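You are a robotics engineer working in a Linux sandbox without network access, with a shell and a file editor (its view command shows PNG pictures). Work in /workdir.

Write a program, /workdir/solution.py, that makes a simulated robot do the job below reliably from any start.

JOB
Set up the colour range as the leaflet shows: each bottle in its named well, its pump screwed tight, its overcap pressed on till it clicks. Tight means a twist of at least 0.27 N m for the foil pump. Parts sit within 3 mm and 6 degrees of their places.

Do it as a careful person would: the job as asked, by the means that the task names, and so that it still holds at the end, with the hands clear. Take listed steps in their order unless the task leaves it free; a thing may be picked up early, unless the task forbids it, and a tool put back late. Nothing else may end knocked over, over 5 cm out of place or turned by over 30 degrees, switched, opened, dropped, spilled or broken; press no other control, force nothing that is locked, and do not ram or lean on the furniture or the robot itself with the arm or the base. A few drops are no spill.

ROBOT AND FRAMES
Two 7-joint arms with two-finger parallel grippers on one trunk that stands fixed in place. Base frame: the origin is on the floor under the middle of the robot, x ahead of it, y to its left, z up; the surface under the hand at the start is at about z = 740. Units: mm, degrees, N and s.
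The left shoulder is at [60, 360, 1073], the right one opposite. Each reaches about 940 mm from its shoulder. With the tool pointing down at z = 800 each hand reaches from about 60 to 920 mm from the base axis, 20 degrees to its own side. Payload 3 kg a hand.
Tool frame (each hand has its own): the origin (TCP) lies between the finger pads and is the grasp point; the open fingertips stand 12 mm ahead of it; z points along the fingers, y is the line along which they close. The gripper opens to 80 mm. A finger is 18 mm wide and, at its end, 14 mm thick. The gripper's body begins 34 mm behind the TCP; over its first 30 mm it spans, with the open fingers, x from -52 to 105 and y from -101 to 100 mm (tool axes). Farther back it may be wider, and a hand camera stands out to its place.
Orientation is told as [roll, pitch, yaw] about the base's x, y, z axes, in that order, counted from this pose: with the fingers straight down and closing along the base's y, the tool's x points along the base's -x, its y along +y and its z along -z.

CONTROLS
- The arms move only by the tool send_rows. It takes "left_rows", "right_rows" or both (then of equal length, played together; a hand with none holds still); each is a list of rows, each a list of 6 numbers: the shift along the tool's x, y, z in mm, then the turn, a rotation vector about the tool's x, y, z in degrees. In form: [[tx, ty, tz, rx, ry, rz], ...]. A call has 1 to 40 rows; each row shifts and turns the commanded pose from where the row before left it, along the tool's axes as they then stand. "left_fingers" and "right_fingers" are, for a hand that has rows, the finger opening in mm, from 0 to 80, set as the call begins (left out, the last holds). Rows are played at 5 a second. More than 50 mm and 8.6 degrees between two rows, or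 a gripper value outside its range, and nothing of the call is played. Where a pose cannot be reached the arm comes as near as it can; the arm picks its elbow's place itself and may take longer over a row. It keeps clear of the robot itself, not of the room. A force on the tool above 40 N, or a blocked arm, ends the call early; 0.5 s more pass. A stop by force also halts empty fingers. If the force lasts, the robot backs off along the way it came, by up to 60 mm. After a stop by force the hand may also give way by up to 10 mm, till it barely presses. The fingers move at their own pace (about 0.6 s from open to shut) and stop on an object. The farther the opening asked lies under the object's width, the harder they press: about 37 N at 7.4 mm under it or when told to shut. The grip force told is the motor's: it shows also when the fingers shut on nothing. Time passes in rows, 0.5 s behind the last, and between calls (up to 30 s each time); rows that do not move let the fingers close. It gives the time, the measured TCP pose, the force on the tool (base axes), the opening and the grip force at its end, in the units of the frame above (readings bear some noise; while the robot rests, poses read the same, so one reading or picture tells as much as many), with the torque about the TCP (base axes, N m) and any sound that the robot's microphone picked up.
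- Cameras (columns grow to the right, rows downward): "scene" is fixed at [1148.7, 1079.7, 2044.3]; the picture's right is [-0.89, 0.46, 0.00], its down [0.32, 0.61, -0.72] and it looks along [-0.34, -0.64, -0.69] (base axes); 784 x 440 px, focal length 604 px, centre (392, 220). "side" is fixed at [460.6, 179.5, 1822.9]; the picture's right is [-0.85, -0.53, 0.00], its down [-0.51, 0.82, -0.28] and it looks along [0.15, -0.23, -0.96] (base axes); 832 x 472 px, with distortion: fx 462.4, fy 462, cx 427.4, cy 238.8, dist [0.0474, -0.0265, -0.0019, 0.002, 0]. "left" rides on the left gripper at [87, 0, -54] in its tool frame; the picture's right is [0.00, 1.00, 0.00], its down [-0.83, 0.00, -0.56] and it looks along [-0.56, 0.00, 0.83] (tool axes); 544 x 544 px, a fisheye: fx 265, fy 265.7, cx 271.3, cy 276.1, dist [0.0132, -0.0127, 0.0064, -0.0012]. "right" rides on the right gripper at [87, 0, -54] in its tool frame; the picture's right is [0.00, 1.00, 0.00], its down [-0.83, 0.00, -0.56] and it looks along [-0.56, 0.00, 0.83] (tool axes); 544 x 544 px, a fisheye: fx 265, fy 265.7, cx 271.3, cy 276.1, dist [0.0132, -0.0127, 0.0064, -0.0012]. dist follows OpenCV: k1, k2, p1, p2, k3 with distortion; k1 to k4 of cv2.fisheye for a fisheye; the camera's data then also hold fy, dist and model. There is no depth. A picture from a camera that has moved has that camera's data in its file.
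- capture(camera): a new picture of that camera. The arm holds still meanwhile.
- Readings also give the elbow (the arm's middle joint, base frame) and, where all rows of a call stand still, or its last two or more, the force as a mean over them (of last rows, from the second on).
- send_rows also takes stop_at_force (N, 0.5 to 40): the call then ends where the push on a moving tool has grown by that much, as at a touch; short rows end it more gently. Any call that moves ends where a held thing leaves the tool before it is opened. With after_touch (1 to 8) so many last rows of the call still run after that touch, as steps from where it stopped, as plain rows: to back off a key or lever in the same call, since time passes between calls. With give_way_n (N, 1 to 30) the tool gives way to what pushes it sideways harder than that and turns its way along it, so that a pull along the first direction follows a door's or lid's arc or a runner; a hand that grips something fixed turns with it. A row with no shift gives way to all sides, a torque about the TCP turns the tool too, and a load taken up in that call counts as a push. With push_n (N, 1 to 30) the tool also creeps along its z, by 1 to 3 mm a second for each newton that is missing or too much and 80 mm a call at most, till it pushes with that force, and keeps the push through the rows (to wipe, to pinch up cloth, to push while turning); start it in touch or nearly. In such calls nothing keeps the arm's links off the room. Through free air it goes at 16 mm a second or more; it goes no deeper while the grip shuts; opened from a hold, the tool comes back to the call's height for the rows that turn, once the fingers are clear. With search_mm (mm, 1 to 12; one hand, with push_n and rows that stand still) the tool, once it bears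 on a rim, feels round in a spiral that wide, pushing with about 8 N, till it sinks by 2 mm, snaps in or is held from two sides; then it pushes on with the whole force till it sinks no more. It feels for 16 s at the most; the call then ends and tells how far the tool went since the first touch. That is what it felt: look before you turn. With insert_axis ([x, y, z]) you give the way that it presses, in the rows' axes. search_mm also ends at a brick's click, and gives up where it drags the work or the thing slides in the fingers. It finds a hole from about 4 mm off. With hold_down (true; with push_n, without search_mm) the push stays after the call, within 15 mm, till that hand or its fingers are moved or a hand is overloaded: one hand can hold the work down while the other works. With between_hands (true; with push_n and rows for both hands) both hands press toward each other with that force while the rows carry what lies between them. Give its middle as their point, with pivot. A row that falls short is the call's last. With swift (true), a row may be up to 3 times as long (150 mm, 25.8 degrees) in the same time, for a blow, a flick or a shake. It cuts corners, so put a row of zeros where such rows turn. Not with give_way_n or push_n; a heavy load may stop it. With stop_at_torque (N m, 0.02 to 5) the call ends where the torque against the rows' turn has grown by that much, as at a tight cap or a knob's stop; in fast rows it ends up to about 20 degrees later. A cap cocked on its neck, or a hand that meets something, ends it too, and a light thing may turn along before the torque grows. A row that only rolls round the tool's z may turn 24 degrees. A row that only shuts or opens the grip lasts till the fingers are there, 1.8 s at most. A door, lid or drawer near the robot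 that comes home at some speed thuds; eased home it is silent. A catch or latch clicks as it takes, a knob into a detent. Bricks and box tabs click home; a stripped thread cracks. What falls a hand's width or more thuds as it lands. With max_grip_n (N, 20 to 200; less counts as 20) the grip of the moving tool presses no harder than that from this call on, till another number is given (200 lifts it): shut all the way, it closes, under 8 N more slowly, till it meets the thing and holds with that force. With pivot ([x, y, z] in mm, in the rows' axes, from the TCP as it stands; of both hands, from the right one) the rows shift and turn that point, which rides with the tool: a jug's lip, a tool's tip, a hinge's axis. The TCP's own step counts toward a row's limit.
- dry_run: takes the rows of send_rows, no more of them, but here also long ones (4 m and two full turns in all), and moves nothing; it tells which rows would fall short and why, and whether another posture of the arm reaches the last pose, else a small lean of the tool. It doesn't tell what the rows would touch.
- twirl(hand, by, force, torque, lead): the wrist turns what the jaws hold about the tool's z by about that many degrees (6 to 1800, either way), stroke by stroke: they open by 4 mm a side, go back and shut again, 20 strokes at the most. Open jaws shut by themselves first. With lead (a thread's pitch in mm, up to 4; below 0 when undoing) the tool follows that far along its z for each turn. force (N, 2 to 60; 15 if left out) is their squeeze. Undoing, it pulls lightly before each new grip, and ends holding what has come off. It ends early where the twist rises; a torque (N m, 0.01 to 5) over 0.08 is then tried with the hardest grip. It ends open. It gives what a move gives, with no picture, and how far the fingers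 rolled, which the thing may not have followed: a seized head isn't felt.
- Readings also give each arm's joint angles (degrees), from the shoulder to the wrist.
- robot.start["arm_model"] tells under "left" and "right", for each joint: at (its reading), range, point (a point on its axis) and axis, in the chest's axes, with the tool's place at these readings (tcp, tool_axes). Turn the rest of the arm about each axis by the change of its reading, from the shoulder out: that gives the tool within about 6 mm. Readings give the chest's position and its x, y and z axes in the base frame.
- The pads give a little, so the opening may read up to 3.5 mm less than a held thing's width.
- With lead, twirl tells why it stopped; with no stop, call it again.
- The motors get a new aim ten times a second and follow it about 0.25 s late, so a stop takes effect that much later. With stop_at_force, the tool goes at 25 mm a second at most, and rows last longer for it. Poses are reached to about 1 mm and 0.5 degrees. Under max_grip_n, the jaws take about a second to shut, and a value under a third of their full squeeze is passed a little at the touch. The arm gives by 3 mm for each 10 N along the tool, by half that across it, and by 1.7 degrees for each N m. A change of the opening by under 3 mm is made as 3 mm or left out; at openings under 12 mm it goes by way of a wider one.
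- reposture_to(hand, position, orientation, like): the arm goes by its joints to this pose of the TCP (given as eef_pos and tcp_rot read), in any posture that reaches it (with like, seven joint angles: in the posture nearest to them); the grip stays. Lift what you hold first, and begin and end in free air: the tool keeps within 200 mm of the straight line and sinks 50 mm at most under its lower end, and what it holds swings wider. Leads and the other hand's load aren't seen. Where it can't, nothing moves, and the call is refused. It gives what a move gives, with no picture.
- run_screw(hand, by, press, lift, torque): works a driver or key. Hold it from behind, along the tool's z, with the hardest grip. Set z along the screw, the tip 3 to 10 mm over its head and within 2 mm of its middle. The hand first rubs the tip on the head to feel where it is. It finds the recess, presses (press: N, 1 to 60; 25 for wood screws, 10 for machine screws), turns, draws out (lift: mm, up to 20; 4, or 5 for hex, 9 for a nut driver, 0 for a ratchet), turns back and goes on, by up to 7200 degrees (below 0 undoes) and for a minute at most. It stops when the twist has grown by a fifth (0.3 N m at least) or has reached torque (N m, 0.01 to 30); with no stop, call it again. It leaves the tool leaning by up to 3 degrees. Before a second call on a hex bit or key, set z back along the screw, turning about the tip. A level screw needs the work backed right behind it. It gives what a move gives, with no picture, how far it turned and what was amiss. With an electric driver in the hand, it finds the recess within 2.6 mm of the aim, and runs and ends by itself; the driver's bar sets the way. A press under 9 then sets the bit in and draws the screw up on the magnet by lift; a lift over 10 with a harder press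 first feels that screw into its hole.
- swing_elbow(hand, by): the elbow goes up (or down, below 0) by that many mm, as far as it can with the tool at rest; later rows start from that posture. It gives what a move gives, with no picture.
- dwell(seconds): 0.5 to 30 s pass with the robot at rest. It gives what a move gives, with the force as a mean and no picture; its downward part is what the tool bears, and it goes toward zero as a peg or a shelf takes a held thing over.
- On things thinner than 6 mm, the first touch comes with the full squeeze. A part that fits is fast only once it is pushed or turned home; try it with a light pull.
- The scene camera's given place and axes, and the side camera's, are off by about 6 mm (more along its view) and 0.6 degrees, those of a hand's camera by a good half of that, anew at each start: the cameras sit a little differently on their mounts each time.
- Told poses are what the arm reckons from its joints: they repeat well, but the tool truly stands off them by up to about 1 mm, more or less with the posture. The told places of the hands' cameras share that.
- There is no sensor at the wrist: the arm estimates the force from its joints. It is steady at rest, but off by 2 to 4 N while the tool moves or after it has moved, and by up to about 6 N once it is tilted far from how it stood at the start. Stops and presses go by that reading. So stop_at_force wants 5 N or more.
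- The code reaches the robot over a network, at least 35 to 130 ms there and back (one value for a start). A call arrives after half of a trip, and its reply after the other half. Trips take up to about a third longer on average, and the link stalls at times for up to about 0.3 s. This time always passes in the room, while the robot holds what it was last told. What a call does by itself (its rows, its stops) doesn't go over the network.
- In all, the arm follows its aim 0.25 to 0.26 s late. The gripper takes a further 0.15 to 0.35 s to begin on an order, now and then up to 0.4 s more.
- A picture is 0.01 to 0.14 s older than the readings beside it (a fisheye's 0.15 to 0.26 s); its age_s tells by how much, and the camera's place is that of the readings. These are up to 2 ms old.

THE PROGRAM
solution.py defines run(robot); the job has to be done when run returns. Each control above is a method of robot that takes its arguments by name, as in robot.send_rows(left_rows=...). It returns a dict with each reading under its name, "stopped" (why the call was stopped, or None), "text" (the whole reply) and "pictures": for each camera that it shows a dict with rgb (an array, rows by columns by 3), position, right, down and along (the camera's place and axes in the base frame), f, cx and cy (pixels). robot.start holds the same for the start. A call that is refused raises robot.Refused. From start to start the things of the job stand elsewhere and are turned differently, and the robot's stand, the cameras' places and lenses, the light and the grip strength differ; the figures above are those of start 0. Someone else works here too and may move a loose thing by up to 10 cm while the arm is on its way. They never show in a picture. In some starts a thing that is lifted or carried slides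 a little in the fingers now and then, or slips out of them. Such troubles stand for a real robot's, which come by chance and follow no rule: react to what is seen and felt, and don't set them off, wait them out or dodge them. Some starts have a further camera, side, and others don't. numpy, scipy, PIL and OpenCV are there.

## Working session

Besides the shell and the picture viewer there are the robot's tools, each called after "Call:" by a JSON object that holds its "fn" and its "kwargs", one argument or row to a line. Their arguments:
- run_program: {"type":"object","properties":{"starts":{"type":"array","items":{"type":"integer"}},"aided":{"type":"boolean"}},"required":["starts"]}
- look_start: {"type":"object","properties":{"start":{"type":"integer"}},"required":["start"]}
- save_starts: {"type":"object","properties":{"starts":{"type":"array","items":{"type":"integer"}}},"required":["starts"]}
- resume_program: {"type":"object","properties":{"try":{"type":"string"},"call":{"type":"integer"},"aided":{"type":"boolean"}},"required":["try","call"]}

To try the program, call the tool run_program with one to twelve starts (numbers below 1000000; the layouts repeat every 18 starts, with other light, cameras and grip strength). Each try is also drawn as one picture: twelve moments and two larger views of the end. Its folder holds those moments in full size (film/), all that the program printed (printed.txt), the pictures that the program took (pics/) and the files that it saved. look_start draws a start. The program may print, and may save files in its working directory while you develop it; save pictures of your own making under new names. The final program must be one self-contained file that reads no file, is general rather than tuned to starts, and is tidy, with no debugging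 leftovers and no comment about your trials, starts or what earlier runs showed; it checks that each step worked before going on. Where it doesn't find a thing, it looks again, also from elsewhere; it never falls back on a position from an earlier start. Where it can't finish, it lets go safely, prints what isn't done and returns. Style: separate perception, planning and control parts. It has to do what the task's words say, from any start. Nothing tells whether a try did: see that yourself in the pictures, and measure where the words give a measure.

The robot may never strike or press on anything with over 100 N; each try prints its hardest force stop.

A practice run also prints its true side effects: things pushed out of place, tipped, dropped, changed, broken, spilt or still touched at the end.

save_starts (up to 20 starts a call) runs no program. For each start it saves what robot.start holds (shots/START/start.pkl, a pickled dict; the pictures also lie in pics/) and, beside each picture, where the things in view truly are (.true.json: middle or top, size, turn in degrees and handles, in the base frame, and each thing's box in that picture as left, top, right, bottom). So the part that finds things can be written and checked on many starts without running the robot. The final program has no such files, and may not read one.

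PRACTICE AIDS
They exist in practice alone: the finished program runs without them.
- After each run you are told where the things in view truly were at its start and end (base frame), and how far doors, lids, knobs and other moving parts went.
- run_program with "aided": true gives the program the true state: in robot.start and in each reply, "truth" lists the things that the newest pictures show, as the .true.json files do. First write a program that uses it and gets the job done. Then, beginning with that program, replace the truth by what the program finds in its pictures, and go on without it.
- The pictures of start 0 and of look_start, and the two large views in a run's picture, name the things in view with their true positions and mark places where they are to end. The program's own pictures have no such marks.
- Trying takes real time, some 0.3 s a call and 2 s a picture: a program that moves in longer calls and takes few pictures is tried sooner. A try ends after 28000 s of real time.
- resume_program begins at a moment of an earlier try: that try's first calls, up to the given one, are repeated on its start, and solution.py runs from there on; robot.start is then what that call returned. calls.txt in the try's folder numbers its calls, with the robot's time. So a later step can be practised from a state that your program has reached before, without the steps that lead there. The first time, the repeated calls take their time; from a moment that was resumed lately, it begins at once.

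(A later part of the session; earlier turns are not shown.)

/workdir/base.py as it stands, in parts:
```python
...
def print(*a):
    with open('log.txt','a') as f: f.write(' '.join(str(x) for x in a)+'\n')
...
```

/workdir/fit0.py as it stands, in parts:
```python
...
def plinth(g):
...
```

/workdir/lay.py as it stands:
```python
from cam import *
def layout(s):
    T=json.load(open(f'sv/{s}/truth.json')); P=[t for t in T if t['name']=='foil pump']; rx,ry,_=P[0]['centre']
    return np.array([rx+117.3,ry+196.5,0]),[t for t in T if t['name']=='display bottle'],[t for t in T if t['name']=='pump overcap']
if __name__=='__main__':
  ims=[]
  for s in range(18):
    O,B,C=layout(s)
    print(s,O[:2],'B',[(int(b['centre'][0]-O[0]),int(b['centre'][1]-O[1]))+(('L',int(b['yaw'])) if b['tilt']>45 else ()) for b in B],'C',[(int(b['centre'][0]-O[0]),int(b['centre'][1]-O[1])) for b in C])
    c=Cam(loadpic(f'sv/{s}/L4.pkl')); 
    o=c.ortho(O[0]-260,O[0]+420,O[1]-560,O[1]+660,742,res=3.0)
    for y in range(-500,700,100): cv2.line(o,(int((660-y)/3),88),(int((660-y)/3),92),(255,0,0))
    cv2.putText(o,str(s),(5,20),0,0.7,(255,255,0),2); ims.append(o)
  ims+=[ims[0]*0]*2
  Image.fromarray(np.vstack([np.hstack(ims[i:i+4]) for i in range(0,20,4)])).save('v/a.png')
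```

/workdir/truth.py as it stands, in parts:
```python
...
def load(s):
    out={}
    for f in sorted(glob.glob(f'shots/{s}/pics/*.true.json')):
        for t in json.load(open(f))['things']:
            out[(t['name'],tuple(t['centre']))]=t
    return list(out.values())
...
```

```bash
mkdir -p /workdir/src && cd /workdir && cat > src/a_model.py <<'E'
"""Sets up the colour range: bottles into their wells, pumps screwed tight, overcaps clicked on.

The file has five parts: the model of the things, perception, planning, control and the job.
Lengths are in mm, angles in degrees unless a name says otherwise, forces in N.
"""
import itertools
import math
from dataclasses import dataclass, field, replace
from typing import NamedTuple

import cv2
import numpy as np
from scipy import ndimage
from scipy.optimize import least_squares, linear_sum_assignment
from scipy.spatial.transform import Rotation, Slerp

# ======================================================================================
# Model: geometry, and the shapes of the things and of the hand
# ======================================================================================

UP = np.array([0.0, 0.0, 1.0])
SIDES = ("left", "right")


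class Trouble(Exception):
    """A step went wrong in a way that a fresh look and another try may mend."""


class Stuck(Exception):
    """There is no way to go on with this step."""


def unit(v):
    v = np.asarray(v, float)
    return v / (np.linalg.norm(v, axis=-1, keepdims=True) + 1e-12)


def dot(a, b):
    return (a * b).sum(-1)


def heading(angle):
    """Level unit vector(s) at that angle from the x axis."""
    a = np.radians(angle)
    return np.stack([np.cos(a), np.sin(a), np.zeros_like(a)], -1)


def bearing(v):
    return np.degrees(np.arctan2(v[..., 1], v[..., 0]))


def angle_between(a, b):
    return np.degrees(np.arccos(np.clip(dot(unit(a), unit(b)), -1, 1)))


def turn(axis, angle):
    """Rotation matrix (or matrices) about an axis."""
    return Rotation.from_rotvec(np.radians(angle)[..., None] * unit(axis)).as_matrix()


def frame(z, x):
    """Axes with that z, and with x as near to the given one as can be."""
    z = unit(z)
    x = unit(x - z * dot(x, z)[..., None])
    z = np.broadcast_to(z, x.shape)
    return np.stack([x, np.cross(z, x), z], -1)


def across(axis):
    """Some unit vector at a right angle to the axis: the most upward one, if it lies."""
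    axis = np.asarray(axis, float)
    other = np.where(np.abs(axis[..., 2:]) < 0.9, UP, [1.0, 0.0, 0.0])
    return unit(other - axis * dot(other, axis)[..., None])


def grid(*axes):
    """All combinations of the given values, one to a row."""
    return np.stack(np.meshgrid(*axes, indexing="ij"), -1).reshape(-1, len(axes)).astype(float)


class Pose(NamedTuple):
    """A place and axes; both may have a leading dimension, for many poses at once."""
    p: np.ndarray
    R: np.ndarray

    def at(self, index):
        return Pose(self.p[index], self.R[index])

    def shifted(self, by):
        return Pose(self.p + by, self.R)

    def raised(self, by):
        return self.shifted(np.asarray(by, float)[..., None] * UP)

    def outer(self, points):
        """From this frame into the base frame."""
        points = np.asarray(points, float)
        origin = self.p[:, None] if self.p.ndim == 2 and points.ndim == 2 else self.p
        return points @ np.swapaxes(self.R, -1, -2) + origin

    def inner(self, points):
        """From the base frame into this one."""
        return (points - self.p) @ self.R


class Shape(NamedTuple):
    """A turned part, as sections (from, to, radius at from, radius at to) along its axis."""
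    name: str
    sections: tuple

    @property
    def bottom(self):
        return self.sections[0][0]

    @property
    def top(self):
        return self.sections[-1][1]

    @property
    def radius(self):
        return max(max(section[2:]) for section in self.sections)


BOTTLE = Shape("bottle", ((0, 95, 18.7, 18.7), (95, 106, 18.7, 11), (106, 125, 11.2, 11.2)))
PUMP = Shape("pump", ((-102, 0, 2, 2), (0, 21, 13.5, 13.5), (21, 30, 10, 10), (30, 44, 8, 8)))
CAP = Shape("overcap", ((0, 28, 11.5, 11.5),))

# The station's frame has its origin on the plinth's top, in the middle well; y runs along the wells.
WELL_NAMES = ("black", "white", "blue", "amber", "clear")
WELLS = np.array([[0.0, 64.0 * (2 - i), 0.0] for i in range(5)])
WELL_RADIUS, WELL_FLOOR = 19.6, -17.0
RACK_SLOTS = np.array([[-117.3, -196.5 - 50 * i, 90.0] for i in range(5)])
PLINTH_HEIGHT = 775.0


class Box(NamedTuple):
    x0: float
    x1: float
    y0: float
    y1: float
    top: float

    @property
    def corners(self):
        return np.array([[self.x0, self.y0, self.top], [self.x1, self.y0, self.top],
                         [self.x1, self.y1, self.top], [self.x0, self.y1, self.top]])

    def holds(self, points, margin=0.0):
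        x, y = points[..., 0], points[..., 1]
        return (x > self.x0 - margin) & (x < self.x1 + margin) & (y > self.y0 - margin) & (y < self.y1 + margin)


TABLE = Box(-225, 568, -652, 650, -35)
MAT = Box(-214, 105, -440, 440, -25)
PLINTH = Box(-50, 34.7, -165.7, 165.7, 0)
RACK = Box(-141, -94, -424, -168, 90)
RACK_FOOT = Box(-149, -86, -424, -168, -20)
WALLS = (Box(-900, 900, -900, -655, 900), Box(570, 900, -900, 900, 900))
LEAFLET_WIDTH, LEAFLET_HEIGHT, LEAFLET_LEAN = 420.0, 297.0, 29.0

# Heights of one part's foot over that of the part that bears it.
PUMP_ON_RIM, PUMP_SEATED, PUMP_TIGHT = 124.0, 113.5, 109.0
CAP_RESTING, CAP_CLICKED = 21.0, 20.0

# The hand, in the tool's frame.
CAMERA_AT = np.array([87.0, 0.0, -54.0])
CAMERA_DIP = 56.0
FINGER_AHEAD, FINGER_HALF = 11.5, 9.0
HAND_BLOCKS = (((-19, 19), (-102, 102), (-48, -34)), ((-31, 31), (-102, 102), (-115, -48)),
               ((-53, -28), (-20, 20), (-85, -44)), ((75, 110), (-14, 14), (-85, -50)),
               ((28, 80), (-14, 14), (-105, -80)), ((-50, 88), (-62, 62), (-150, -115)),
               ((-44, 44), (-44, 44), (-180, -150)))


def finger_blocks(opening):
    """Each finger as a slim tip and two thicker stretches behind it."""
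    half = opening / 2
    steps = ((FINGER_HALF, 15, (-2, FINGER_AHEAD)), (10, 20, (-12, -2)), (10.5, 26, (-34, -12)))
    return tuple(((-x, x), tuple(sorted((side * half, side * (half + thick)))), z)
                 for side in (1, -1) for x, thick, z in steps)


@dataclass(eq=False)
class Part:
    """A bottle, pump or overcap: where its foot is, and which way its axis points from there."""
    shape: Shape
    foot: np.ndarray
    axis: np.ndarray = field(default_factory=UP.copy)
    colour: str = ""

    def __str__(self):
        return f"{self.colour} {self.shape.name}".strip()

    def point(self, along):
        return self.foot + np.asarray(along, float)[..., None] * self.axis

    @property
    def middle(self):
        return self.point(self.shape.top / 2)

    @property
    def lying(self):
        return abs(self.axis[2]) < 0.7

    def rings(self, along, radius, count=12):
        """Points on circles round the axis: one circle for each place along it."""
        axes = frame(self.axis, across(self.axis))
        circle = heading(np.arange(count) * 360 / count) @ axes.T
        return self.point(along)[:, None] + np.asarray(radius, float)[:, None, None] * circle

    def hulls(self):
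        """The corners of each section."""
        return [self.rings([a, b], [ra, rb]).reshape(-1, 3) for a, b, ra, rb in self.shape.sections]

    def seen_from(self, pose):
        return replace(self, foot=pose.inner(self.foot), axis=self.axis @ pose.R)

    def carried_by(self, pose):
        return replace(self, foot=pose.outer(self.foot), axis=pose.R @ self.axis)

    def move_to(self, other):
        self.foot, self.axis = other.foot, other.axis


@dataclass(eq=False)
class Well:
    """One well of the plinth, and how far its work has come."""
    name: str
    floor: np.ndarray
    bottle: Part = None
    pump: Part = None
    cap: Part = None
    tight: bool = False
    clicked: bool = False

    @property
    def parts(self):
        return [part for part in (self.bottle, self.pump, self.cap) if part]


class World:
    """What is known of the table: the station, the leaflet, the loose parts and the wells."""

    def __init__(self, station):
        self.station = station
        self.leaflet = None
        self.surveyed = False
        self.loose = []
        self.wells = [Well(name, station.outer(at + WELL_FLOOR * UP)) for name, at in zip(WELL_NAMES, WELLS)]

    @property
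    def parts(self):
        return self.loose + [part for well in self.wells for part in well.parts]

    def all_loose(self, shape):
        return [part for part in self.loose if part.shape is shape]

    def ground(self, points):
        """The height of the table, mat or plinth under each point."""
        local = self.station.inner(points)
        top = np.where(PLINTH.holds(local), PLINTH.top, np.where(MAT.holds(local), MAT.top, TABLE.top))
        return self.station.p[2] + top

    def leaflet_hulls(self):
        """The leaflet on its stand, as steps; till it is found, all the room that it may take."""
        if self.leaflet is None:
            return [self.station.outer(Box(110 + 0.55 * up, 570, -450, 380, TABLE.top + up + 27).corners)
                    for up in range(0, 270, 27)]
        slope = math.tan(math.radians(LEAFLET_LEAN))
        top = LEAFLET_HEIGHT * math.cos(math.radians(LEAFLET_LEAN)) + 6
        half = LEAFLET_WIDTH / 2 + 3
        return [self.leaflet.outer(Box(slope * up - 4, 200, -half, half, up + top / 20).corners)
                for up in np.arange(20) * top / 20]

    def fixed_hulls(self):
        boxes = [PLINTH, RACK, RACK_FOOT, *WALLS]
        if not self.surveyed:
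            boxes.append(TABLE._replace(top=WELL_FLOOR + PUMP_TIGHT + PUMP.top))
        return [self.station.outer(box.corners) for box in boxes] + self.leaflet_hulls()
E
cat > src/c_plan.py <<'E'


# ======================================================================================
# Planning: the arm's kinematics, clearances, and the choice of grips, viewpoints and routes
# ======================================================================================

class Chain:
    """Kinematics of one arm, for many postures at once. Joint angles are in radians."""
    EASY = np.radians([5.0, -5.0, 0.0, 125.0, 0.0, 60.0, -45.0])
    MARGIN = math.radians(8)
    LEAST_BEND = math.radians(34)

    def __init__(self, start, side):
        model = start["arm_model"][side]
        chest = Pose(np.array(start["chest position"], float), np.array(start["chest axes"], float).T)
        self.zero = np.radians(model["at"])
        self.low, self.high = np.radians(model["range"]).T + [[self.MARGIN], [-self.MARGIN]]
        self.low[3] = max(self.low[3], self.LEAST_BEND)
        self.points = chest.outer(model["point"])
        self.axes = unit(np.array(model["axis"]) @ chest.R.T)
        self.skews = np.cross(np.eye(3), self.axes[:, None])
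        self.tool = Pose(chest.outer(model["tcp"]),
                         Rotation.from_matrix(chest.R @ np.array(model["tool_axes"]).T).as_matrix())

    def forward(self, q):
        """The tool's poses, and a point on each joint's axis with that axis."""
        R, shift = np.tile(np.eye(3), (len(q), 1, 1)), np.zeros((len(q), 3))
        points, axes = np.empty((len(q), 7, 3)), np.empty((len(q), 7, 3))
        for i, skew in enumerate(self.skews):
            points[:, i], axes[:, i] = R @ self.points[i] + shift, R @ self.axes[i]
            angle = (q[:, i] - self.zero[i])[:, None, None]
            R = R @ (np.eye(3) + np.sin(angle) * skew + (1 - np.cos(angle)) * (skew @ skew))
            shift = points[:, i] - R @ self.points[i]
        return Pose(R @ self.tool.p + shift, R @ self.tool.R), points, axes

    def solve(self, poses, seed=None):
        """Joint angles for the poses, near the seed if there is one, and which poses are reached."""
        q = np.array(np.broadcast_to(self.EASY if seed is None else seed, (len(poses.p), 7)))
        if seed is None:
            q = self._descend(poses, q, 16, free=True)[0]
        q, miss = self._descend(poses, q, 16, free=False)
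        return q, miss < 1.0

    def _descend(self, poses, q, steps, free):
        """Damped least squares. Left free, the last joint wraps round and the elbow seeks its ease."""
        lever = 300.0
        middle = (self.low[6] + self.high[6]) / 2
        for _ in range(steps):
            tool, points, axes = self.forward(q)
            twist = Rotation.from_matrix(poses.R @ tool.R.transpose(0, 2, 1)).as_rotvec()
            error = np.concatenate([(poses.p - tool.p) / lever, twist], 1)
            miss = np.linalg.norm(error, axis=1) * lever
            if miss.max() < 0.05:
                break
            columns = np.concatenate([np.cross(axes, tool.p[:, None] - points) / lever, axes], 2)
            jacobian = columns.transpose(0, 2, 1)
            ease = (self.EASY - q) * [0, 0, 0.2, 0, 0.03, 0, 0] * free
            rest = error[..., None] - jacobian @ ease[..., None]
            step = (columns @ np.linalg.solve(jacobian @ columns + 1e-3 * np.eye(6), rest))[..., 0] + ease
            q = q + step * np.minimum(1, 0.5 / (np.abs(step).max(1, keepdims=True) + 1e-9))
            if free:
                q[:, 6] = (q[:, 6] - middle + math.pi) % math.tau + middle - math.pi
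                q[:, :6] = np.clip(q[:, :6], self.low[:6], self.high[:6])
            else:
                q = np.clip(q, self.low, self.high)
        return q, miss

    def strain(self, q):
        """How awkward each posture is: near a joint's stop, or with the wrist almost straight."""
        room = np.degrees(np.minimum(q - self.low, self.high - q))
        degrees = np.degrees(q)
        return ((np.clip(25 - room, 0, None) / 10) ** 2).sum(1) + \
            (np.clip(np.abs(degrees[:, 2]) - 35, 0, None) / 20) ** 2 + \
            (np.clip(np.abs(degrees[:, 4]) - 80, 0, None) / 20) ** 2 + \
            (np.clip(np.abs(degrees[:, 5] - 85) - 62, 0, None) / 8) ** 2

    def limb_points(self, q):
        """Points along the middle of the forearm and the wrist."""
        points = self.forward(q)[1]
        share = np.linspace(0, 1, 8)[:, None]
        return np.concatenate([points[:, 3:4] * (1 - share) + points[:, 5:6] * share, points[:, 6:7]], 1)


class Margin(NamedTuple):
    beside: float
    above: float
    above_ground: float


TIGHT, NEAR, WIDE = Margin(2, 1, 1), Margin(6, 3, 1), Margin(14, 5, 1)
TRAVEL, LIMB = Margin(32, 28, 45), Margin(70, 62, 62)


class Relief:
    """Height maps of everything on the table, each grown by a margin."""
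    CELL, CORNER, SIZE = 2.0, np.array([-200.0, -1000.0]), (1000, 800)

    def __init__(self, world, parts):
        self.table = world.station.p[2] + TABLE.top
        self.mat = world.station.outer(MAT.corners)
        hulls = world.fixed_hulls() + [hull for part in parts for hull in part.hulls()]
        self.hulls = sorted(hulls, key=lambda hull: hull[:, 2].max())
        self.maps = {}

    def _draw(self, margin):
        heights = np.full(self.SIZE, self.table + margin.above_ground, np.float32)
        layers = [(self.mat, margin.above_ground)] + [(hull, margin.above) for hull in self.hulls]
        for hull, above in sorted(layers, key=lambda layer: layer[0][:, 2].max() + layer[1]):
            grown = (hull[:, None] + margin.beside * heading(np.arange(0, 360, 22.5))).reshape(-1, 3)
            cells = np.round((grown[:, :2] - self.CORNER) / self.CELL).astype(np.int32)
            cv2.fillConvexPoly(heights, cv2.convexHull(cells), float(hull[:, 2].max() + above))
        return heights

    def gap(self, points, margin):
        """How high each set of points stands over the relief; below 0 it is in the way."""
        if margin not in self.maps:
            self.maps[margin] = self._draw(margin)
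        cells = np.rint((points[..., :2] - self.CORNER) / self.CELL).astype(np.intp)
        heights = self.maps[margin][np.clip(cells[..., 1], 0, self.SIZE[0] - 1),
                                    np.clip(cells[..., 0], 0, self.SIZE[1] - 1)]
        return (points[..., 2] - heights).min(-1)


def hand_points(opening, load=None):
    """Points all over the hand and what it holds, in the tool's frame."""
    clouds = []
    for block in finger_blocks(opening) + HAND_BLOCKS:
        spacing = 13 if block[2][1] > -100 else 26
        points = grid(*(np.linspace(a, b, math.ceil((b - a) / spacing) + 1) for a, b in block))
        low, high = np.array(block).T
        clouds.append(points[((points == low) | (points == high)).any(1)])
    if load is not None:
        for a, b, *radii in load.shape.sections:
            along = np.linspace(a, b, math.ceil((b - a) / 20) + 1)
            clouds.append(load.rings(along, np.full(len(along), max(radii)), 8).reshape(-1, 3))
    return np.concatenate(clouds)


class Stop(NamedTuple):
    """A pose for one hand, the posture that reaches it, and how much speaks against it."""
    side: str
    pose: Pose
    q: np.ndarray
    cost: float


class Planner:
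    """Chooses poses that an arm reaches, and that the hand can come down to and leave upward."""
    PARK = {"left": (330.0, 470.0, 1190.0), "right": (330.0, -430.0, 1190.0)}

    def __init__(self, start):
        self.chains = {side: Chain(start, side) for side in SIDES}

    def rate(self, side, poses, relief, opening, load=None, rise=30.0):
        """The cost of each pose (infinite where it cannot be had) and its posture."""
        chain = self.chains[side]
        cost, q = np.full(len(poses.p), np.inf), np.zeros((len(poses.p), 7))
        points = poses.outer(hand_points(opening))
        free = np.flatnonzero(relief.gap(points, TIGHT) >= 0)
        if not len(free):
            return cost, q
        poses, points = poses.at(free), points[free]
        q[free], reached = chain.solve(poses)
        lift = np.maximum(rise, -relief.gap(poses.outer(hand_points(opening, load)), TRAVEL))
        raised, reached_above = chain.solve(poses.raised(lift), q[free])
        clear = relief.gap(chain.limb_points(q[free]), LIMB) >= 0
        crowding = 6.0 * (relief.gap(points, NEAR) < 0) + 1.5 * (relief.gap(points, WIDE) < 0)
        strain = np.maximum(chain.strain(q[free]), chain.strain(raised))
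        cost[free] = np.where(reached & reached_above & clear, crowding + strain, np.inf)
        return cost, q

    def best(self, side, poses, relief, opening, now=None, extra=0.0, **more):
        """The best of the poses, or None; with the posture now, nearer ones are preferred."""
        cost, q = self.rate(side, poses, relief, opening, **more)
        cost = cost + extra + (0.0 if now is None else 0.5 * np.abs(q - now).max(1))
        index = int(cost.argmin())
        return Stop(side, poses.at(index), q[index], cost[index]) if np.isfinite(cost[index]) else None

    def parking(self, side):
        pose = Pose(np.array([self.PARK[side]]), frame(-UP, heading([180.0])))
        return Stop(side, pose.at(0), self.chains[side].solve(pose)[0][0], 0.0)

    def viewpoint(self, side, relief, target, azimuth, elevation, distance, now=None, load=None, opening=80.0):
        """A pose from which the hand's camera sees the target, as near to the wished one as can be."""
        swing, climb, stretch, aim = grid((0, -25, 25, -50, 50, -90, 90, -135, 135, 180), (0, -12, 14, 28),
                                          (1, 1.25, 1.55, 2), (8, -10, 26)).T
        out, steep = heading(azimuth + swing), np.minimum(elevation + climb, 86)
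        rays = np.cos(np.radians(steep))[:, None] * out + np.sin(np.radians(steep))[:, None] * UP
        eyes = target + (distance * stretch)[:, None] * rays
        R = frame(-UP, out) @ turn([0, 1, 0], steep - CAMERA_DIP - aim)
        poses = Pose(eyes - R @ CAMERA_AT, R)
        sight = target + rays[:, None] * np.arange(35.0, distance, 6.0)[:, None]
        extra = np.abs(swing) / 20 + np.abs(climb) / 12 + 4 * (stretch - 1) + np.abs(aim - 8) / 30 + \
            8.0 * (relief.gap(sight, NEAR) < 0 if relief.gap(target[None] + 20 * UP, TIGHT) > -60 else 0)
        extra[relief.gap(poses.outer(hand_points(opening, load)), TRAVEL) < 0] = np.inf
        wanted = np.argsort(extra)[:160]
        return self.best(side, poses.at(wanted), relief, opening, now, extra[wanted], rise=0.0)

    def routes(self, start, q, stop, relief, body):
        """Ways from above the start to above the stop, clear of everything: the direct one first."""
        chain = self.chains[stop.side]
        ends = Pose(np.array([start.p, stop.pose.p]), np.array([start.R, stop.pose.R]))
        ends = ends.raised(np.maximum(0, -relief.gap(ends.outer(body), TRAVEL)))
        (first, last), _ = chain.solve(ends, np.array([q, stop.q]))
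        halfway = (first + last) / 2
        drawn_in = np.r_[halfway[0], Chain.EASY[1:6], halfway[6]]
        for postures in ((first, last), (first, drawn_in, last)):
            legs = [np.linspace(a, b, math.ceil(np.degrees(np.abs(b - a)).max() / 2.5) + 2)
                    for a, b in itertools.pairwise(postures)]
            joints = np.concatenate(legs)
            path = chain.forward(joints)[0]
            share = np.linspace(0, 1, len(joints))[:, None]
            path = path.shifted((ends.p[0] - path.p[0]) * (1 - share) + (ends.p[1] - path.p[-1]) * share)
            path.R[[0, -1]] = ends.R
            lack = np.maximum(-relief.gap(path.outer(body), TRAVEL), -relief.gap(chain.limb_points(joints), LIMB))
            lack = ndimage.maximum_filter1d(np.maximum(lack, 0), 3)
            lift = np.minimum(np.maximum.accumulate(lack), np.maximum.accumulate(lack[::-1])[::-1])
            path = path.raised(lift)
            if lift.max() < 250 and chain.solve(path, joints)[1].all():
                yield path
E
cat > src/d_control.py <<'E'


# ======================================================================================
# Control: moving one hand, and feeling with it
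# ======================================================================================

class Dropped(Trouble):
    """The part left the fingers before they were opened."""


class Link:
    """The robot, and its latest readings."""

    def __init__(self, robot):
        self.robot = robot
        self.readings = robot.start

    def call(self, control, **arguments):
        self.readings = getattr(self.robot, control)(**arguments)
        return self.readings


def rows_along(path, step, sweep=7.5):
    """Rows that follow a path evenly, each at most so many mm and degrees long."""
    turns = Rotation.from_matrix(path.R)
    lengths = np.maximum(np.linalg.norm(np.diff(path.p, axis=0), axis=1) / step,
                         np.degrees((turns[:-1].inv() * turns[1:]).magnitude()) / sweep)
    marks = np.r_[0, np.cumsum(lengths + 1e-6)]
    even = np.linspace(0, marks[-1], math.ceil(marks[-1]) + 1)
    places = np.stack([np.interp(even, marks, column) for column in path.p.T], 1)
    turns = Slerp(marks, turns)(even)
    return np.c_[turns[:-1].inv().apply(np.diff(places, axis=0)),
                 np.degrees((turns[:-1].inv() * turns[1:]).as_rotvec())].tolist()


def line(start, end):
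    return Pose(np.array([start.p, end.p]), np.array([start.R, end.R]))


class Hand:
    """One arm with its gripper. Moves start from the measured pose."""
    DOWNWARD = np.diag([-1.0, 1.0, -1.0])
    STILL = [0.0] * 6
    FAST, CAREFUL = 32.0, 12.0

    def __init__(self, link, side):
        self.link, self.side = link, side
        self.load = None

    def _reading(self, name):
        return self.link.readings[f"{self.side}_{name}"]

    @property
    def pose(self):
        R = Rotation.from_euler("xyz", self._reading("tcp_rot"), degrees=True).as_matrix() @ self.DOWNWARD
        return Pose(np.array(self._reading("eef_pos"), float), R)

    @property
    def joints(self):
        return np.radians(self._reading("joint angles"))

    @property
    def width(self):
        return self._reading("width")

    @property
    def force(self):
        return np.array(self._reading("ft_force"), float)

    @property
    def torque(self):
        return np.array(self._reading("torque"), float)

    def play(self, rows, fingers=None, **options):
        """Plays rows and tells why they were stopped, if they were."""
        if fingers is not None:
            options[f"{self.side}_fingers"] = float(fingers)
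        for first in range(0, len(rows), 40):
            reply = self.link.call("send_rows", **{f"{self.side}_rows": rows[first:first + 40]}, **options)
            if reply["stopped"]:
                return reply["stopped"]
        return None

    def follow(self, path, step, fingers=None):
        """Goes along a path through free air."""
        stopped = self.play(rows_along(path, step), fingers)
        if stopped or np.linalg.norm(self.pose.p - path.p[-1]) > 8:
            raise Trouble(f"the {self.side} arm did not get through: {stopped}")

    def move(self, pose, step=CAREFUL, fingers=None):
        self.follow(line(self.pose, pose), step, fingers)

    def can_follow(self, path):
        rows = rows_along(Pose(np.vstack([self.pose.p, path.p]), np.vstack([self.pose.R[None], path.R])), 45.0, 8.4)
        if len(rows) > 40:
            keep = np.linspace(0, len(path.p) - 1, 30).astype(int)
            p, turns = np.vstack([self.pose.p, path.p[keep]]), Rotation.from_matrix([self.pose.R, *path.R[keep]])
            rows = np.c_[turns[:-1].inv().apply(np.diff(p, axis=0)),
                         np.degrees((turns[:-1].inv() * turns[1:]).as_rotvec())].tolist()
        return "fall short" not in self.link.robot.dry_run(**{f"{self.side}_rows": rows})["text"]

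    def rest(self, seconds=0.5):
        self.link.call("dwell", seconds=seconds)

    def picture(self):
        """A picture of the hand's camera, taken at rest."""
        self.rest()
        return self.link.robot.capture(camera=self.side)["pictures"][self.side]
E
python - <<'E'
import pickle
d=pickle.load(open('/workdir/shots/0/start.pkl','rb'))
for k,p in d['pictures'].items(): print(k,{a:b for a,b in p.items() if a!='rgb'})
p=pickle.load(open('/workdir/runs/005_start7/left0.pkl','rb')); print(p['own']); print(p['truth'][:3])
E
```

```text
scene {'position': array([1148.7, 1079.7, 2044.3]), 'right': array([-0.8864,  0.463 ,  0.    ]), 'down': array([ 0.3194,  0.6115, -0.724 ]), 'along': array([-0.3352, -0.6417, -0.6898]), 'f': 604.4, 'cx': 392.0, 'cy': 220.0, 'age_s': 0.093}
right {'position': array([ 473.3, -256.4, 1190.9]), 'right': array([-1.2e-03,  1.0e+00,  8.0e-04]), 'down': array([8.258e-01, 5.000e-04, 5.640e-01]), 'along': array([ 0.564 ,  0.0012, -0.8258]), 'f': 265.0, 'cx': 271.3, 'cy': 276.1, 'fy': 265.7, 'dist': array([ 0.0132, -0.0127,  0.0064, -0.0012]), 'model': 'fisheye', 'age_s': 0.205}
left {'position': array([ 418.2,  161.7, 1168. ]), 'right': array([9.e-04, 1.e+00, 1.e-04]), 'down': array([ 0.8269, -0.0009,  0.5623]), 'along': array([ 5.623e-01, -5.000e-04, -8.269e-01]), 'f': 265.0, 'cx': 271.3, 'cy': 276.1, 'fy': 265.7, 'dist': array([ 0.0132, -0.0127,  0.0064, -0.0012]), 'model': 'fisheye', 'age_s': 0.187}
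side {'position': array([ 460.6,  179.5, 1822.9]), 'right': array([-0.8501, -0.5266,  0.    ]), 'down': array([-0.5062,  0.8172, -0.2756]), 'along': array([ 0.1451, -0.2343, -0.9613]), 'f': 462.4, 'cx': 427.4, 'cy': 238.8, 'fy': 462.0, 'dist': array([ 0.0474, -0.0265, -0.0019,  0.002 ,  0.    ]), 'model': 'radial', 'age_s': 0.088}
{'stopped': None, 'text': 'taken', 'taken': ''}
[{'name': 'display bottle', 'centre': [478.0, 131.0, 812.0], 'size': [38.0, 38.0, 125.0], 'yaw': -11.0, 'tilt': 0, 'foot_top_z': [750.0, 875.0]}, {'name': 'display bottle', 'centre': [699.0, 346.0, 812.0], 'size': [38.0, 38.0, 125.0], 'yaw': -84.0, 'tilt': 0, 'foot_top_z': [750.0, 875.0]}, {'name': 'display bottle', 'centre': [504.0, 276.0, 812.0], 'size': [38.0, 38.0, 125.0], 'yaw': 12.0, 'tilt': 0, 'foot_top_z': [750.0, 875.0]}]
```

```bash
cd /workdir && cat > src/b1_view.py <<'E'


# ======================================================================================
# Perception: pictures, the station, the cameras' mounts, and the parts
# ======================================================================================

class View:
    """A picture with its camera. Of a hand's camera, it also knows what the hand itself hides."""

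    def __init__(self, picture, tool=None, opening=80.0):
        self.rgb = np.ascontiguousarray(picture["rgb"])
        axes = np.array([picture["right"], picture["down"], picture["along"]], float).T
        self.told = Pose(np.array(picture["position"], float), Rotation.from_matrix(axes).as_matrix())
        self.pose = self.told
        self.tool = tool
        self.focal = np.array([picture["f"], picture.get("fy", picture["f"])])
        self.centre = np.array([picture["cx"], picture["cy"]])
        self.fisheye = picture.get("model") == "fisheye"
        self.distortion = np.array(picture.get("dist", np.zeros(5)), float)
        self.valid = self._unhidden(opening)

    def mounted(self, error):
        """The camera's pose, given how it is shifted (mm) and turned (degrees) on its mount."""
        return Pose(self.told.outer(error[:3]), self.told.R @ Rotation.from_rotvec(error[3:], degrees=True).as_matrix())

    def project(self, points, pose=None):
        local = (self.pose if pose is None else pose).inner(points)
        x, y, z, k = local[..., 0], local[..., 1], local[..., 2], self.distortion
        if self.fisheye:
            off_axis = np.hypot(x, y) + 1e-9
            angle = np.arctan2(off_axis, z)
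            square = np.minimum(angle * angle, 2.5)
            scale = angle * (1 + square * (k[0] + square * (k[1] + square * (k[2] + square * k[3])))) / off_axis
        else:
            z = np.maximum(z, 1.0)
            square = np.minimum((x * x + y * y) / (z * z), 1.5)
            scale = (1 + square * (k[0] + square * k[1])) / z
        return np.stack([x * scale, y * scale], -1) * self.focal + self.centre

    def _unhidden(self, opening):
        valid = np.full(self.rgb.shape[:2], 1, np.uint8)
        if self.fisheye:
            rim = ndimage.binary_opening(self.rgb.max(2) < 6, iterations=2, border_value=1)
            rows, columns = np.indices(valid.shape)
            valid[rim & (np.hypot(columns - self.centre[0], rows - self.centre[1]) > 270)] = 0
            valid = cv2.erode(valid, np.ones((9, 9), np.uint8))
        if self.tool is not None:
            for block in finger_blocks(opening):
                corners = self.project(self.tool.outer(grid(*block)))
                cv2.fillConvexPoly(valid, cv2.convexHull(corners.astype(np.int32)), 0)
            palm = self.project(self.tool.outer(grid([20], np.linspace(-200, 200, 41), [-33])))
            cv2.fillPoly(valid, [np.vstack([palm, [[900, 900], [-400, 900]]]).astype(np.int32)], 0)
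            valid = cv2.erode(valid, np.ones((11, 11), np.uint8))
        valid[[0, -1]] = 0
        valid[:, [0, -1]] = 0
        return valid

    def sees(self, pixels):
        cells = np.rint(pixels).astype(np.intp)
        height, width = self.valid.shape
        return self.valid[np.clip(cells[..., 1], 0, height - 1), np.clip(cells[..., 0], 0, width - 1)] > 0

    @staticmethod
    def sample(image, pixels):
        """The image's values at pixel places of any shape."""
        flat = pixels.reshape(-1, 2).astype(np.float32)
        block = np.zeros((-(-len(flat) // 1024) * 1024, 2), np.float32)
        block[:len(flat)] = flat
        values = cv2.remap(image, block.reshape(-1, 1024, 2), None, cv2.INTER_LINEAR, borderMode=cv2.BORDER_REPLICATE)
        return values.reshape(-1, *image.shape[2:])[:len(flat)].reshape(*pixels.shape[:-1], *image.shape[2:])

    def grey(self, blur=0.7):
        return cv2.GaussianBlur(self.rgb.astype(np.float32).mean(2), (0, 0), blur)


def plinth_pattern(yaw, cell):
    """The plinth's top as seen from above: bright, with dark wells, on a dark mat."""
    x, y = np.meshgrid(np.arange(-140, 141, cell), np.arange(-196, 197, cell), indexing="ij")
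    local = np.stack([x, y, np.zeros_like(x)], -1) @ turn(UP, yaw)
    in_well = (np.linalg.norm(local[..., None, :] - WELLS, axis=-1) < WELL_RADIUS).any(-1)
    return (PLINTH.holds(local) & ~in_well).astype(np.float32), PLINTH.holds(local, 14).astype(np.float32)


def locate_station(views):
    """The rough pose of the station, or None: where the views best match the plinth's pattern."""
    cell = 4.0
    xs, ys = np.arange(150, 1200, cell), np.arange(-800, 800, cell)
    plane = grid(xs, ys, [PLINTH_HEIGHT]).reshape(len(xs), len(ys), 3)
    flats = []
    for view in views:
        pixels = view.project(plane)
        flats.append(np.log(view.sample(view.grey(), pixels) + 20))
    best, station = 0.0, None
    for yaw in np.arange(-27.0, 28.0, 3.0):
        pattern, mask = plinth_pattern(yaw, cell)
        matches = [cv2.matchTemplate(flat, pattern, cv2.TM_CCOEFF_NORMED, mask=mask) for flat in flats]
        matches = [ndimage.maximum_filter(np.where(np.abs(m) <= 1, m, 0), 3).clip(0) for m in matches]
        score = ndimage.gaussian_filter(sum(match ** 3 for match in matches), 1.0)
        row, column = np.unravel_index(score.argmax(), score.shape)
        if score[row, column] > best:
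            best = score[row, column]
            station = Pose(plane[row + pattern.shape[0] // 2, column + pattern.shape[1] // 2], turn(UP, yaw))
    return station if best > 0.3 else None


def plinth_edges():
    """Points on the edges of the plinth's top, with the direction in which it turns dark."""
    circle = heading(np.arange(0, 360, 15))
    points, darker = [well + WELL_RADIUS * circle for well in WELLS], [-circle] * len(WELLS)
    for a, b in zip(PLINTH.corners, np.roll(PLINTH.corners, -1, 0)):
        share = np.linspace(0.06, 0.94, int(np.linalg.norm(b - a) / 12))[:, None]
        points.append(a + share * (b - a))
        darker.append(np.tile(np.cross(unit(b - a), UP), (len(share), 1)))
    return np.vstack(points), np.vstack(darker)


def find_steps(view, pose, points, darker, reach):
    """Near each point of an edge, the place in the picture where it turns dark most sharply."""
    pixels = view.project(points, pose)
    along = unit(view.project(points + 0.5 * np.cross(darker, UP), pose) - pixels)
    normal = along[:, ::-1] * [1, -1]
    normal *= np.sign(dot(view.project(points + 0.5 * darker, pose) - pixels, normal))[:, None]
    offsets = np.arange(-reach - 1, reach + 1.01, 0.5)
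    profile = view.sample(view.grey(), pixels[:, None] + normal[:, None] * offsets[:, None])
    fall = profile[:, :-2] - profile[:, 2:]
    peak, each = fall[:, 1:-1].argmax(1) + 1, np.arange(len(points))
    before, at, after = fall[each, peak - 1], fall[each, peak], fall[each, peak + 1]
    fine = np.clip(0.5 * (before - after) / np.minimum(before - 2 * at + after, -1e-6), -1, 1)
    return pixels + normal * (offsets[peak + 1] + 0.5 * fine)[:, None], normal, (at > 4) & view.sees(pixels)


def calibrate(station, views):
    """Fits the station's pose and each hand camera's mount to the views ({side: views}) of the plinth.

    Returns the station, the mounts' errors, and each view's misfit in pixels.
    """
    points, darker = plinth_edges()
    shots = [(4 + 6 * i, view) for i, side in enumerate(views) for view in views[side]]
    x = np.r_[station.p, bearing(station.R[:, 0]), np.zeros(6 * len(views))]
    spread = np.tile([3, 3, 5, 0.4, 0.4, 0.4], len(views))

    def misfits(x):
        edges = Pose(x[:3], turn(UP, x[3])).outer(points)
        return [dot(view.project(edges, view.mounted(x[at:at + 6])) - found, normal)[seen]
                for (at, view), (found, normal, seen) in zip(shots, steps)]

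    for reach in (14, 10, 6, 3, 2):
        pose = Pose(x[:3], turn(UP, x[3]))
        steps = [find_steps(view, view.mounted(x[at:at + 6]), pose.outer(points), darker @ pose.R.T, reach)
                 for at, view in shots]
        x = least_squares(lambda x: np.concatenate(misfits(x) + [0.5 * x[4:] / spread]), x,
                          loss="soft_l1" if reach > 3 else "cauchy", f_scale=0.5).x
    mounts = {side: x[4 + 6 * i:10 + 6 * i] for i, side in enumerate(views)}
    return Pose(x[:3], turn(UP, x[3])), mounts, [np.median(np.abs(m)) if len(m) > 30 else np.inf for m in misfits(x)]
E
cat > build.py <<'E'
import sys,glob
def source(extra=()):
    return ''.join(open(f).read() for f in sorted(glob.glob('/workdir/src/*.py'))+list(extra))
if __name__=='__main__':
    s=source(sys.argv[1:]); compile(s,'solution.py','exec'); open('/workdir/solution.py','w').write(s); open('/workdir/sol.py','w').write(source())
    print(len(s.split('\n')),'lines')
E
python build.py && cat > t1.py <<'E'
from sol import *
import pickle,time
from lay import layout
from PIL import Image
np.set_printoptions(precision=1,suppress=True,linewidth=200)
D=np.diag([-1.,1,-1])
for s in range(18):
    d=pickle.load(open(f'shots/{s}/start.pkl','rb')); t=time.time()
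    V=[View(p,Pose(np.array(d[k+'_eef_pos']),Rotation.from_euler('xyz',d[k+'_tcp_rot'],degrees=True).as_matrix()@D) if k in SIDES else None) for k,p in d['pictures'].items() if k!='side']
    st=locate_station(V); print(s,st and (st.p-layout(s)[0],round(bearing(st.R[:,0]))),round(time.time()-t,1))
o=[v.rgb*(0.5+0.5*v.valid[...,None]) for v in V[1:]]
Image.fromarray(np.hstack(o).astype(np.uint8)).save('v/a.png')
E
python t1.py
```

```text
762 lines
0 (array([ -0.3,   1.5, 775. ]), 0) 0.7
1 (array([ -4.3,   1.5, 775. ]), 0) 0.7
2 (array([ -0.3,  -2.5, 775. ]), 0) 0.7
3 (array([ -2.3,  -2.5, 775. ]), 0) 0.7
4 (array([ -4.3,  -2.5, 775. ]), 0) 0.7
5 (array([ -2.3,   1.5, 775. ]), 0) 0.7
6 (array([  1.7,   3.5, 775. ]), 0) 0.7
7 (array([  1.7,   5.5, 775. ]), 0) 0.6
8 (array([ -2.3,   3.5, 775. ]), 0) 0.7
9 (array([ -4.3,   1.5, 775. ]), 0) 0.7
10 (array([ -0.3,  -0.5, 775. ]), 0) 0.7
11 (array([ -2.3,  -2.5, 775. ]), 0) 0.7
12 (array([ -0.3,   1.5, 775. ]), 0) 0.7
13 (array([ -2.3,   1.5, 775. ]), 0) 0.7
14 (array([ -2.3,  -2.5, 775. ]), 0) 0.7
15 (array([ -2.3,   5.5, 775. ]), 0) 0.7
16 (array([ -0.3,  -6.5, 775. ]), 0) 0.7
17 (array([ -0.3,   1.5, 775. ]), 0) 0.7
```

View /workdir/v/a.png

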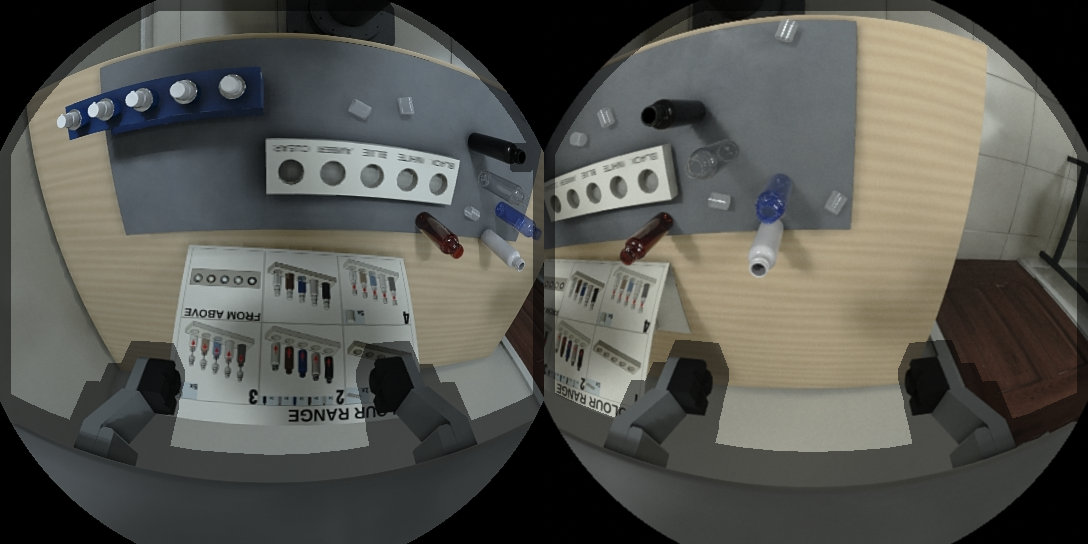

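```bash
cd /workdir && python - <<'E'
import re
s=open('src/d_control.py').read()
a=s.index('    def can_follow'); b=s.index('    def rest(')
s=s[:a]+'''    def can_follow(self, path):
        keep = np.unique(np.linspace(0, len(path.p) - 1, 30).round().astype(int))
        rows = rows_through(np.vstack([self.pose.p, path.p[keep]]), Rotation.from_matrix([self.pose.R, *path.R[keep]]))
        return "fall short" not in self.link.robot.dry_run(**{f"{self.side}_rows": rows})["text"]

    def travel(self, path):
        """Straight up to the path's start, and along it."""
        if path.p[0, 2] - self.pose.p[2] > 1:
            self.move(path.at(0), self.BRISK)
        self.follow(Pose(np.vstack([self.pose.p, path.p[1:]]), np.vstack([self.pose.R[None], path.R[1:]])), self.FAST)

    def reposture(self, pose, q):
        angles = Rotation.from_matrix(pose.R @ self.DOWNWARD).as_euler("xyz", degrees=True)
        self.link.call("reposture_to", hand=self.side, position=pose.p.tolist(), orientation=angles.tolist(),
                       like=np.degrees(q).tolist())

'''+s[b:]
a=s.index('def rows_along'); b=s.index('def line(')
s=s[:a]+'''def rows_through(places, turns):
    """One row for each step from pose to pose."""
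    back = turns[:-1].inv()
    return np.c_[back.apply(np.diff(places, axis=0)), (back * turns[1:]).as_rotvec(degrees=True)].tolist()


def rows_along(path, step, sweep=7.5):
    """Rows that follow a path evenly, each at most so many mm and degrees long."""
    turns = Rotation.from_matrix(path.R)
    lengths = np.maximum(np.linalg.norm(np.diff(path.p, axis=0), axis=1) / step,
                         np.degrees((turns[:-1].inv() * turns[1:]).magnitude()) / sweep)
    marks = np.r_[0, np.cumsum(lengths + 1e-6)]
    even = np.linspace(0, marks[-1], math.ceil(marks[-1]) + 1)
    places = np.stack([np.interp(even, marks, column) for column in path.p.T], 1)
    return rows_through(places, Slerp(marks, turns)(even))


'''+s[b:]
s=s.replace("FAST, CAREFUL = 32.0, 12.0","FAST, BRISK, CAREFUL = 32.0, 22.0, 12.0")
open('src/d_control.py','w').write(s)
E
cat > src/e_job.py <<'E'


# ======================================================================================
# The job
# ======================================================================================

class Job:
    # Viewpoints: a target in the station's frame, then the camera's azimuth, elevation and distance from it.
    PLINTH_VIEWS = (((0, 0, 0), 180, 62, 330), ((0, 30, 0), 110, 55, 290), ((0, 10, 0), 180, 85, 250),
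                    ((0, 20, 0), 240, 58, 280), ((0, 40, 0), 160, 40, 350))
    TABLE_VIEWS = {"left": (((200, 60, 60), 170, 40, 400), ((-110, 160, -15), 180, 70, 290),
                            ((-110, 400, -15), 180, 70, 290), ((-40, 340, -15), 100, 52, 340),
                            ((30, 500, -15), 180, 70, 290), ((130, 380, -15), 180, 68, 300),
                            ((70, 180, -15), 180, 72, 290), ((-50, 290, -15), 250, 55, 320)),
                   "right": (((-117, -300, 100), 180, 55, 220), ((-110, -60, -15), 180, 75, 290))}

    def __init__(self, robot):
        self.link = Link(robot)
        self.hands = {side: Hand(self.link, side) for side in SIDES}
        self.planner = Planner(robot.start)
        self.mounts = {side: np.zeros(6) for side in SIDES}
        self.world = None
        self.active = None

    def relief(self, without=()):
        return Relief(self.world, [part for part in self.world.parts if part not in without])

    def use(self, side):
        """The hand that works next; the other one makes room."""
        if self.active != side:
            self.active = side
            self.go_above(self.planner.parking(SIDES[1 - SIDES.index(side)]))
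        return self.hands[side]

    def go_above(self, stop):
        """Brings a hand over a stop, at a height that is clear of everything."""
        hand = self.hands[stop.side]
        body = hand_points(hand.width, hand.load)
        for path in self.planner.routes(hand.pose, hand.joints, stop, self.relief(), body):
            if hand.can_follow(path):
                hand.travel(path)
                return
        raise Trouble(f"no route for the {stop.side} arm")

    def view(self, hand):
        view = View(hand.picture(), hand.pose, hand.width)
        view.pose = view.mounted(self.mounts[hand.side])
        return view

    def look(self, side, target, azimuth, elevation, distance):
        """A view of the target from about there, or None if the arm has no viewpoint for it."""
        hand = self.use(side)
        stop = self.planner.viewpoint(side, self.relief(), target, azimuth, elevation, distance, hand.joints,
                                      hand.load, hand.width)
        if stop is None:
            return None
        self.go_above(stop)
        if np.linalg.norm(hand.pose.p - stop.pose.p) > 5:
            hand.move(stop.pose, Hand.BRISK)
        return self.view(hand)

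    def tour(self, side, wishes, mirrored=False):
        station, sign = self.world.station, -1 if mirrored else 1
        views = [self.look(side, station.outer(np.array(target) * [1, sign, 1]),
                           bearing(station.R[:, 0]) + sign * azimuth, elevation, distance)
                 for target, azimuth, elevation, distance in wishes]
        return [view for view in views if view]

    def survey(self):
        pictures = self.link.robot.start["pictures"]
        first = [View(picture, self.hands[name].pose if name in SIDES else None) for name, picture in pictures.items()]
        self.world = World(locate_station(first))
        views, near = {}, {}
        for side in ("right", "left"):
            near[side] = self.tour(side, self.PLINTH_VIEWS, mirrored=side == "right")
            views[side] = near[side] + self.tour(side, self.TABLE_VIEWS[side])
        station, self.mounts, misfits = calibrate(self.world.station, near)
        self.world = World(station)
        for side in SIDES:
            for view in views[side]:
                view.pose = view.mounted(self.mounts[side])
        return views, misfits
E
mkdir -p dev && cat > dev/log.py <<'E'


# ---------------- development aids (not part of the final file)
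import pickle, json, time, traceback, builtins
from PIL import Image
np.set_printoptions(precision=1, suppress=True, linewidth=220)
def log(*a):
    with open('log.txt', 'a') as f: f.write(' '.join(str(x) for x in a) + '\n')
DEV = {'n': 0, 'calls': 0, 'truth': None}
_call = Link.call
def _logged(self, control, **kw):
    r = _call(self, control, **kw); DEV['calls'] += 1
    side = kw.get('hand') or ('left' if 'left_rows' in kw else 'right' if 'right_rows' in kw else None)
    if side:
        known = ('time', 'left_', 'right_', 'chest', 'left j', 'right j')
        extra = [x for x in r['text'].split('\n') if x and not x.startswith(known)]
        opts = {k: v for k, v in kw.items() if not k.endswith('rows') and k not in ('hand', 'position', 'orientation', 'like')}
        log(' ', DEV['calls'], side[0], control if control != 'send_rows' else len(kw[side + '_rows']), opts or '', 't', r['time'], 'p', r[side + '_eef_pos'], 'r', np.array(r[side + '_tcp_rot']).round(), 'q', np.array(r[side + '_joint angles']).round(),
            'F', r[side + '_ft_force'], 'T', r[side + '_torque'], 'w', r[side + '_width'], extra or '')
    return r
Link.call = _logged
_picture = Hand.picture
def _saved(self):
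    self.rest(); r = self.link.robot.capture(camera=self.side); p = r['pictures'][self.side]; DEV['n'] += 1; DEV['calls'] += 1
    DEV['truth'] = r.get('truth') or self.link.readings.get('truth')
    rec = {k: v for k, v in p.items() if k != 'rgb'}
    rec.update(side=self.side, tool=tuple(self.pose), width=self.width, truth=DEV['truth'], mounts=getattr(DEV.get('job'), 'mounts', None),
               load=self.load and (self.load.shape.name, self.load.foot, self.load.axis), tag=DEV.get('tag'))
    pickle.dump(rec, open(f"v{DEV['n']:03d}.pkl", 'wb')); Image.fromarray(p['rgb']).save(f"v{DEV['n']:03d}.png")
    log('  pic', DEV['n'], self.side, DEV.get('tag') or '')
    return p
Hand.picture = _saved
E
cat > dev/survey.py <<'E'
def run(robot):
    job = Job(robot); DEV['job'] = job
    try:
        views, misfits = job.survey()
        log('station', job.world.station.p, bearing(job.world.station.R[:, 0]), {k: v.round(2).tolist() for k, v in job.mounts.items()}, np.round(misfits, 2).tolist())
        pickle.dump({'station': tuple(job.world.station), 'mounts': job.mounts, 'truth': robot.start['truth']}, open('cal.pkl', 'wb'))
    except Exception:
        log(traceback.format_exc()); print('failed')
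E
python build.py dev/log.py dev/survey.py
```

```text
895 lines
```

Call:
{"fn": "run_program", "kwargs": {
  "starts": [0],
  "aided": true
}}

```text
start 0: the program ran to its end; ended at 86 s after 84 calls; force stops 0; side effects: none; picture: runs/018_start0/film.png
truly, at the start (base frame, mm): display bottle middle [633.0, -92.0, 812.0], turned -48.0 degrees; display bottle middle [827.0, 231.0, 812.0], turned 168.0 degrees; display bottle middle [614.0, 64.0, 812.0], turned 41.0 degrees; display bottle middle [628.0, 195.0, 812.0], turned -173.0 degrees; display bottle middle [726.0, 289.0, 812.0], turned -144.0 degrees; foil pump middle [637.0, -226.0, 829.0], turned -90.0 degrees; pump overcap middle [547.0, 181.0, 761.0], turned 178.0 degrees; foil pump middle [637.0, -276.0, 829.0], turned -90.0 degrees; pump overcap middle [671.0, 78.0, 761.0], turned -53.0 degrees; foil pump middle [637.0, -326.0, 829.0], turned -90.0 degrees; pump overcap middle [742.0, 345.0, 761.0], turned -96.0 degrees; foil pump middle [637.0, -376.0, 829.0], turned -90.0 degrees; pump overcap middle [616.0, -27.0, 761.0], turned -142.0 degrees; foil pump middle [637.0, -426.0, 829.0], turned -90.0 degrees; pump overcap middle [788.0, 163.0, 761.0], turned -150.0 degrees; second foil pump head middle [637.0, -276.0, 901.0], slid to -0.0 (shut 0.0, open 5.0)
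truly, at the end (base frame, mm): display bottle middle [633.0, -92.0, 812.0], turned -48.0 degrees; display bottle middle [827.0, 231.0, 812.0], turned 168.0 degrees; display bottle middle [614.0, 64.0, 812.0], turned 41.0 degrees; display bottle middle [628.0, 195.0, 812.0], turned -173.0 degrees; display bottle middle [726.0, 289.0, 812.0], turned -144.0 degrees; foil pump middle [637.0, -226.0, 829.0], turned -90.0 degrees; pump overcap middle [547.0, 181.0, 761.0], turned 178.0 degrees; foil pump middle [637.0, -276.0, 829.0], turned -90.0 degrees; pump overcap middle [671.0, 78.0, 761.0], turned -53.0 degrees; foil pump middle [637.0, -326.0, 829.0], turned -90.0 degrees; pump overcap middle [742.0, 345.0, 761.0], turned -96.0 degrees; foil pump middle [637.0, -376.0, 829.0], turned -90.0 degrees; pump overcap middle [616.0, -27.0, 761.0], turned -142.0 degrees; foil pump middle [637.0, -426.0, 829.0], turned -90.0 degrees; pump overcap middle [788.0, 163.0, 761.0], turned -150.0 degrees; display plinth middle [747.0, -30.0, 763.0], turned -90.0 degrees
truly, parts that move: second foil pump head slides from 0 (shut) to 5 (open) mm: -0 at the start, -0 to -0 on the way, -0 at the end; first foil pump head slides from 0 (shut) to 5 (open) mm: -0 at the start, -0 to -0 on the way, -0 at the end; third foil pump head slides from 0 (shut) to 5 (open) mm: -0 at the start, -0 to -0 on the way, -0 at the end; fifth foil pump head slides from 0 (shut) to 5 (open) mm: -0 at the start, -0 to -0 on the way, -0 at the end
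```

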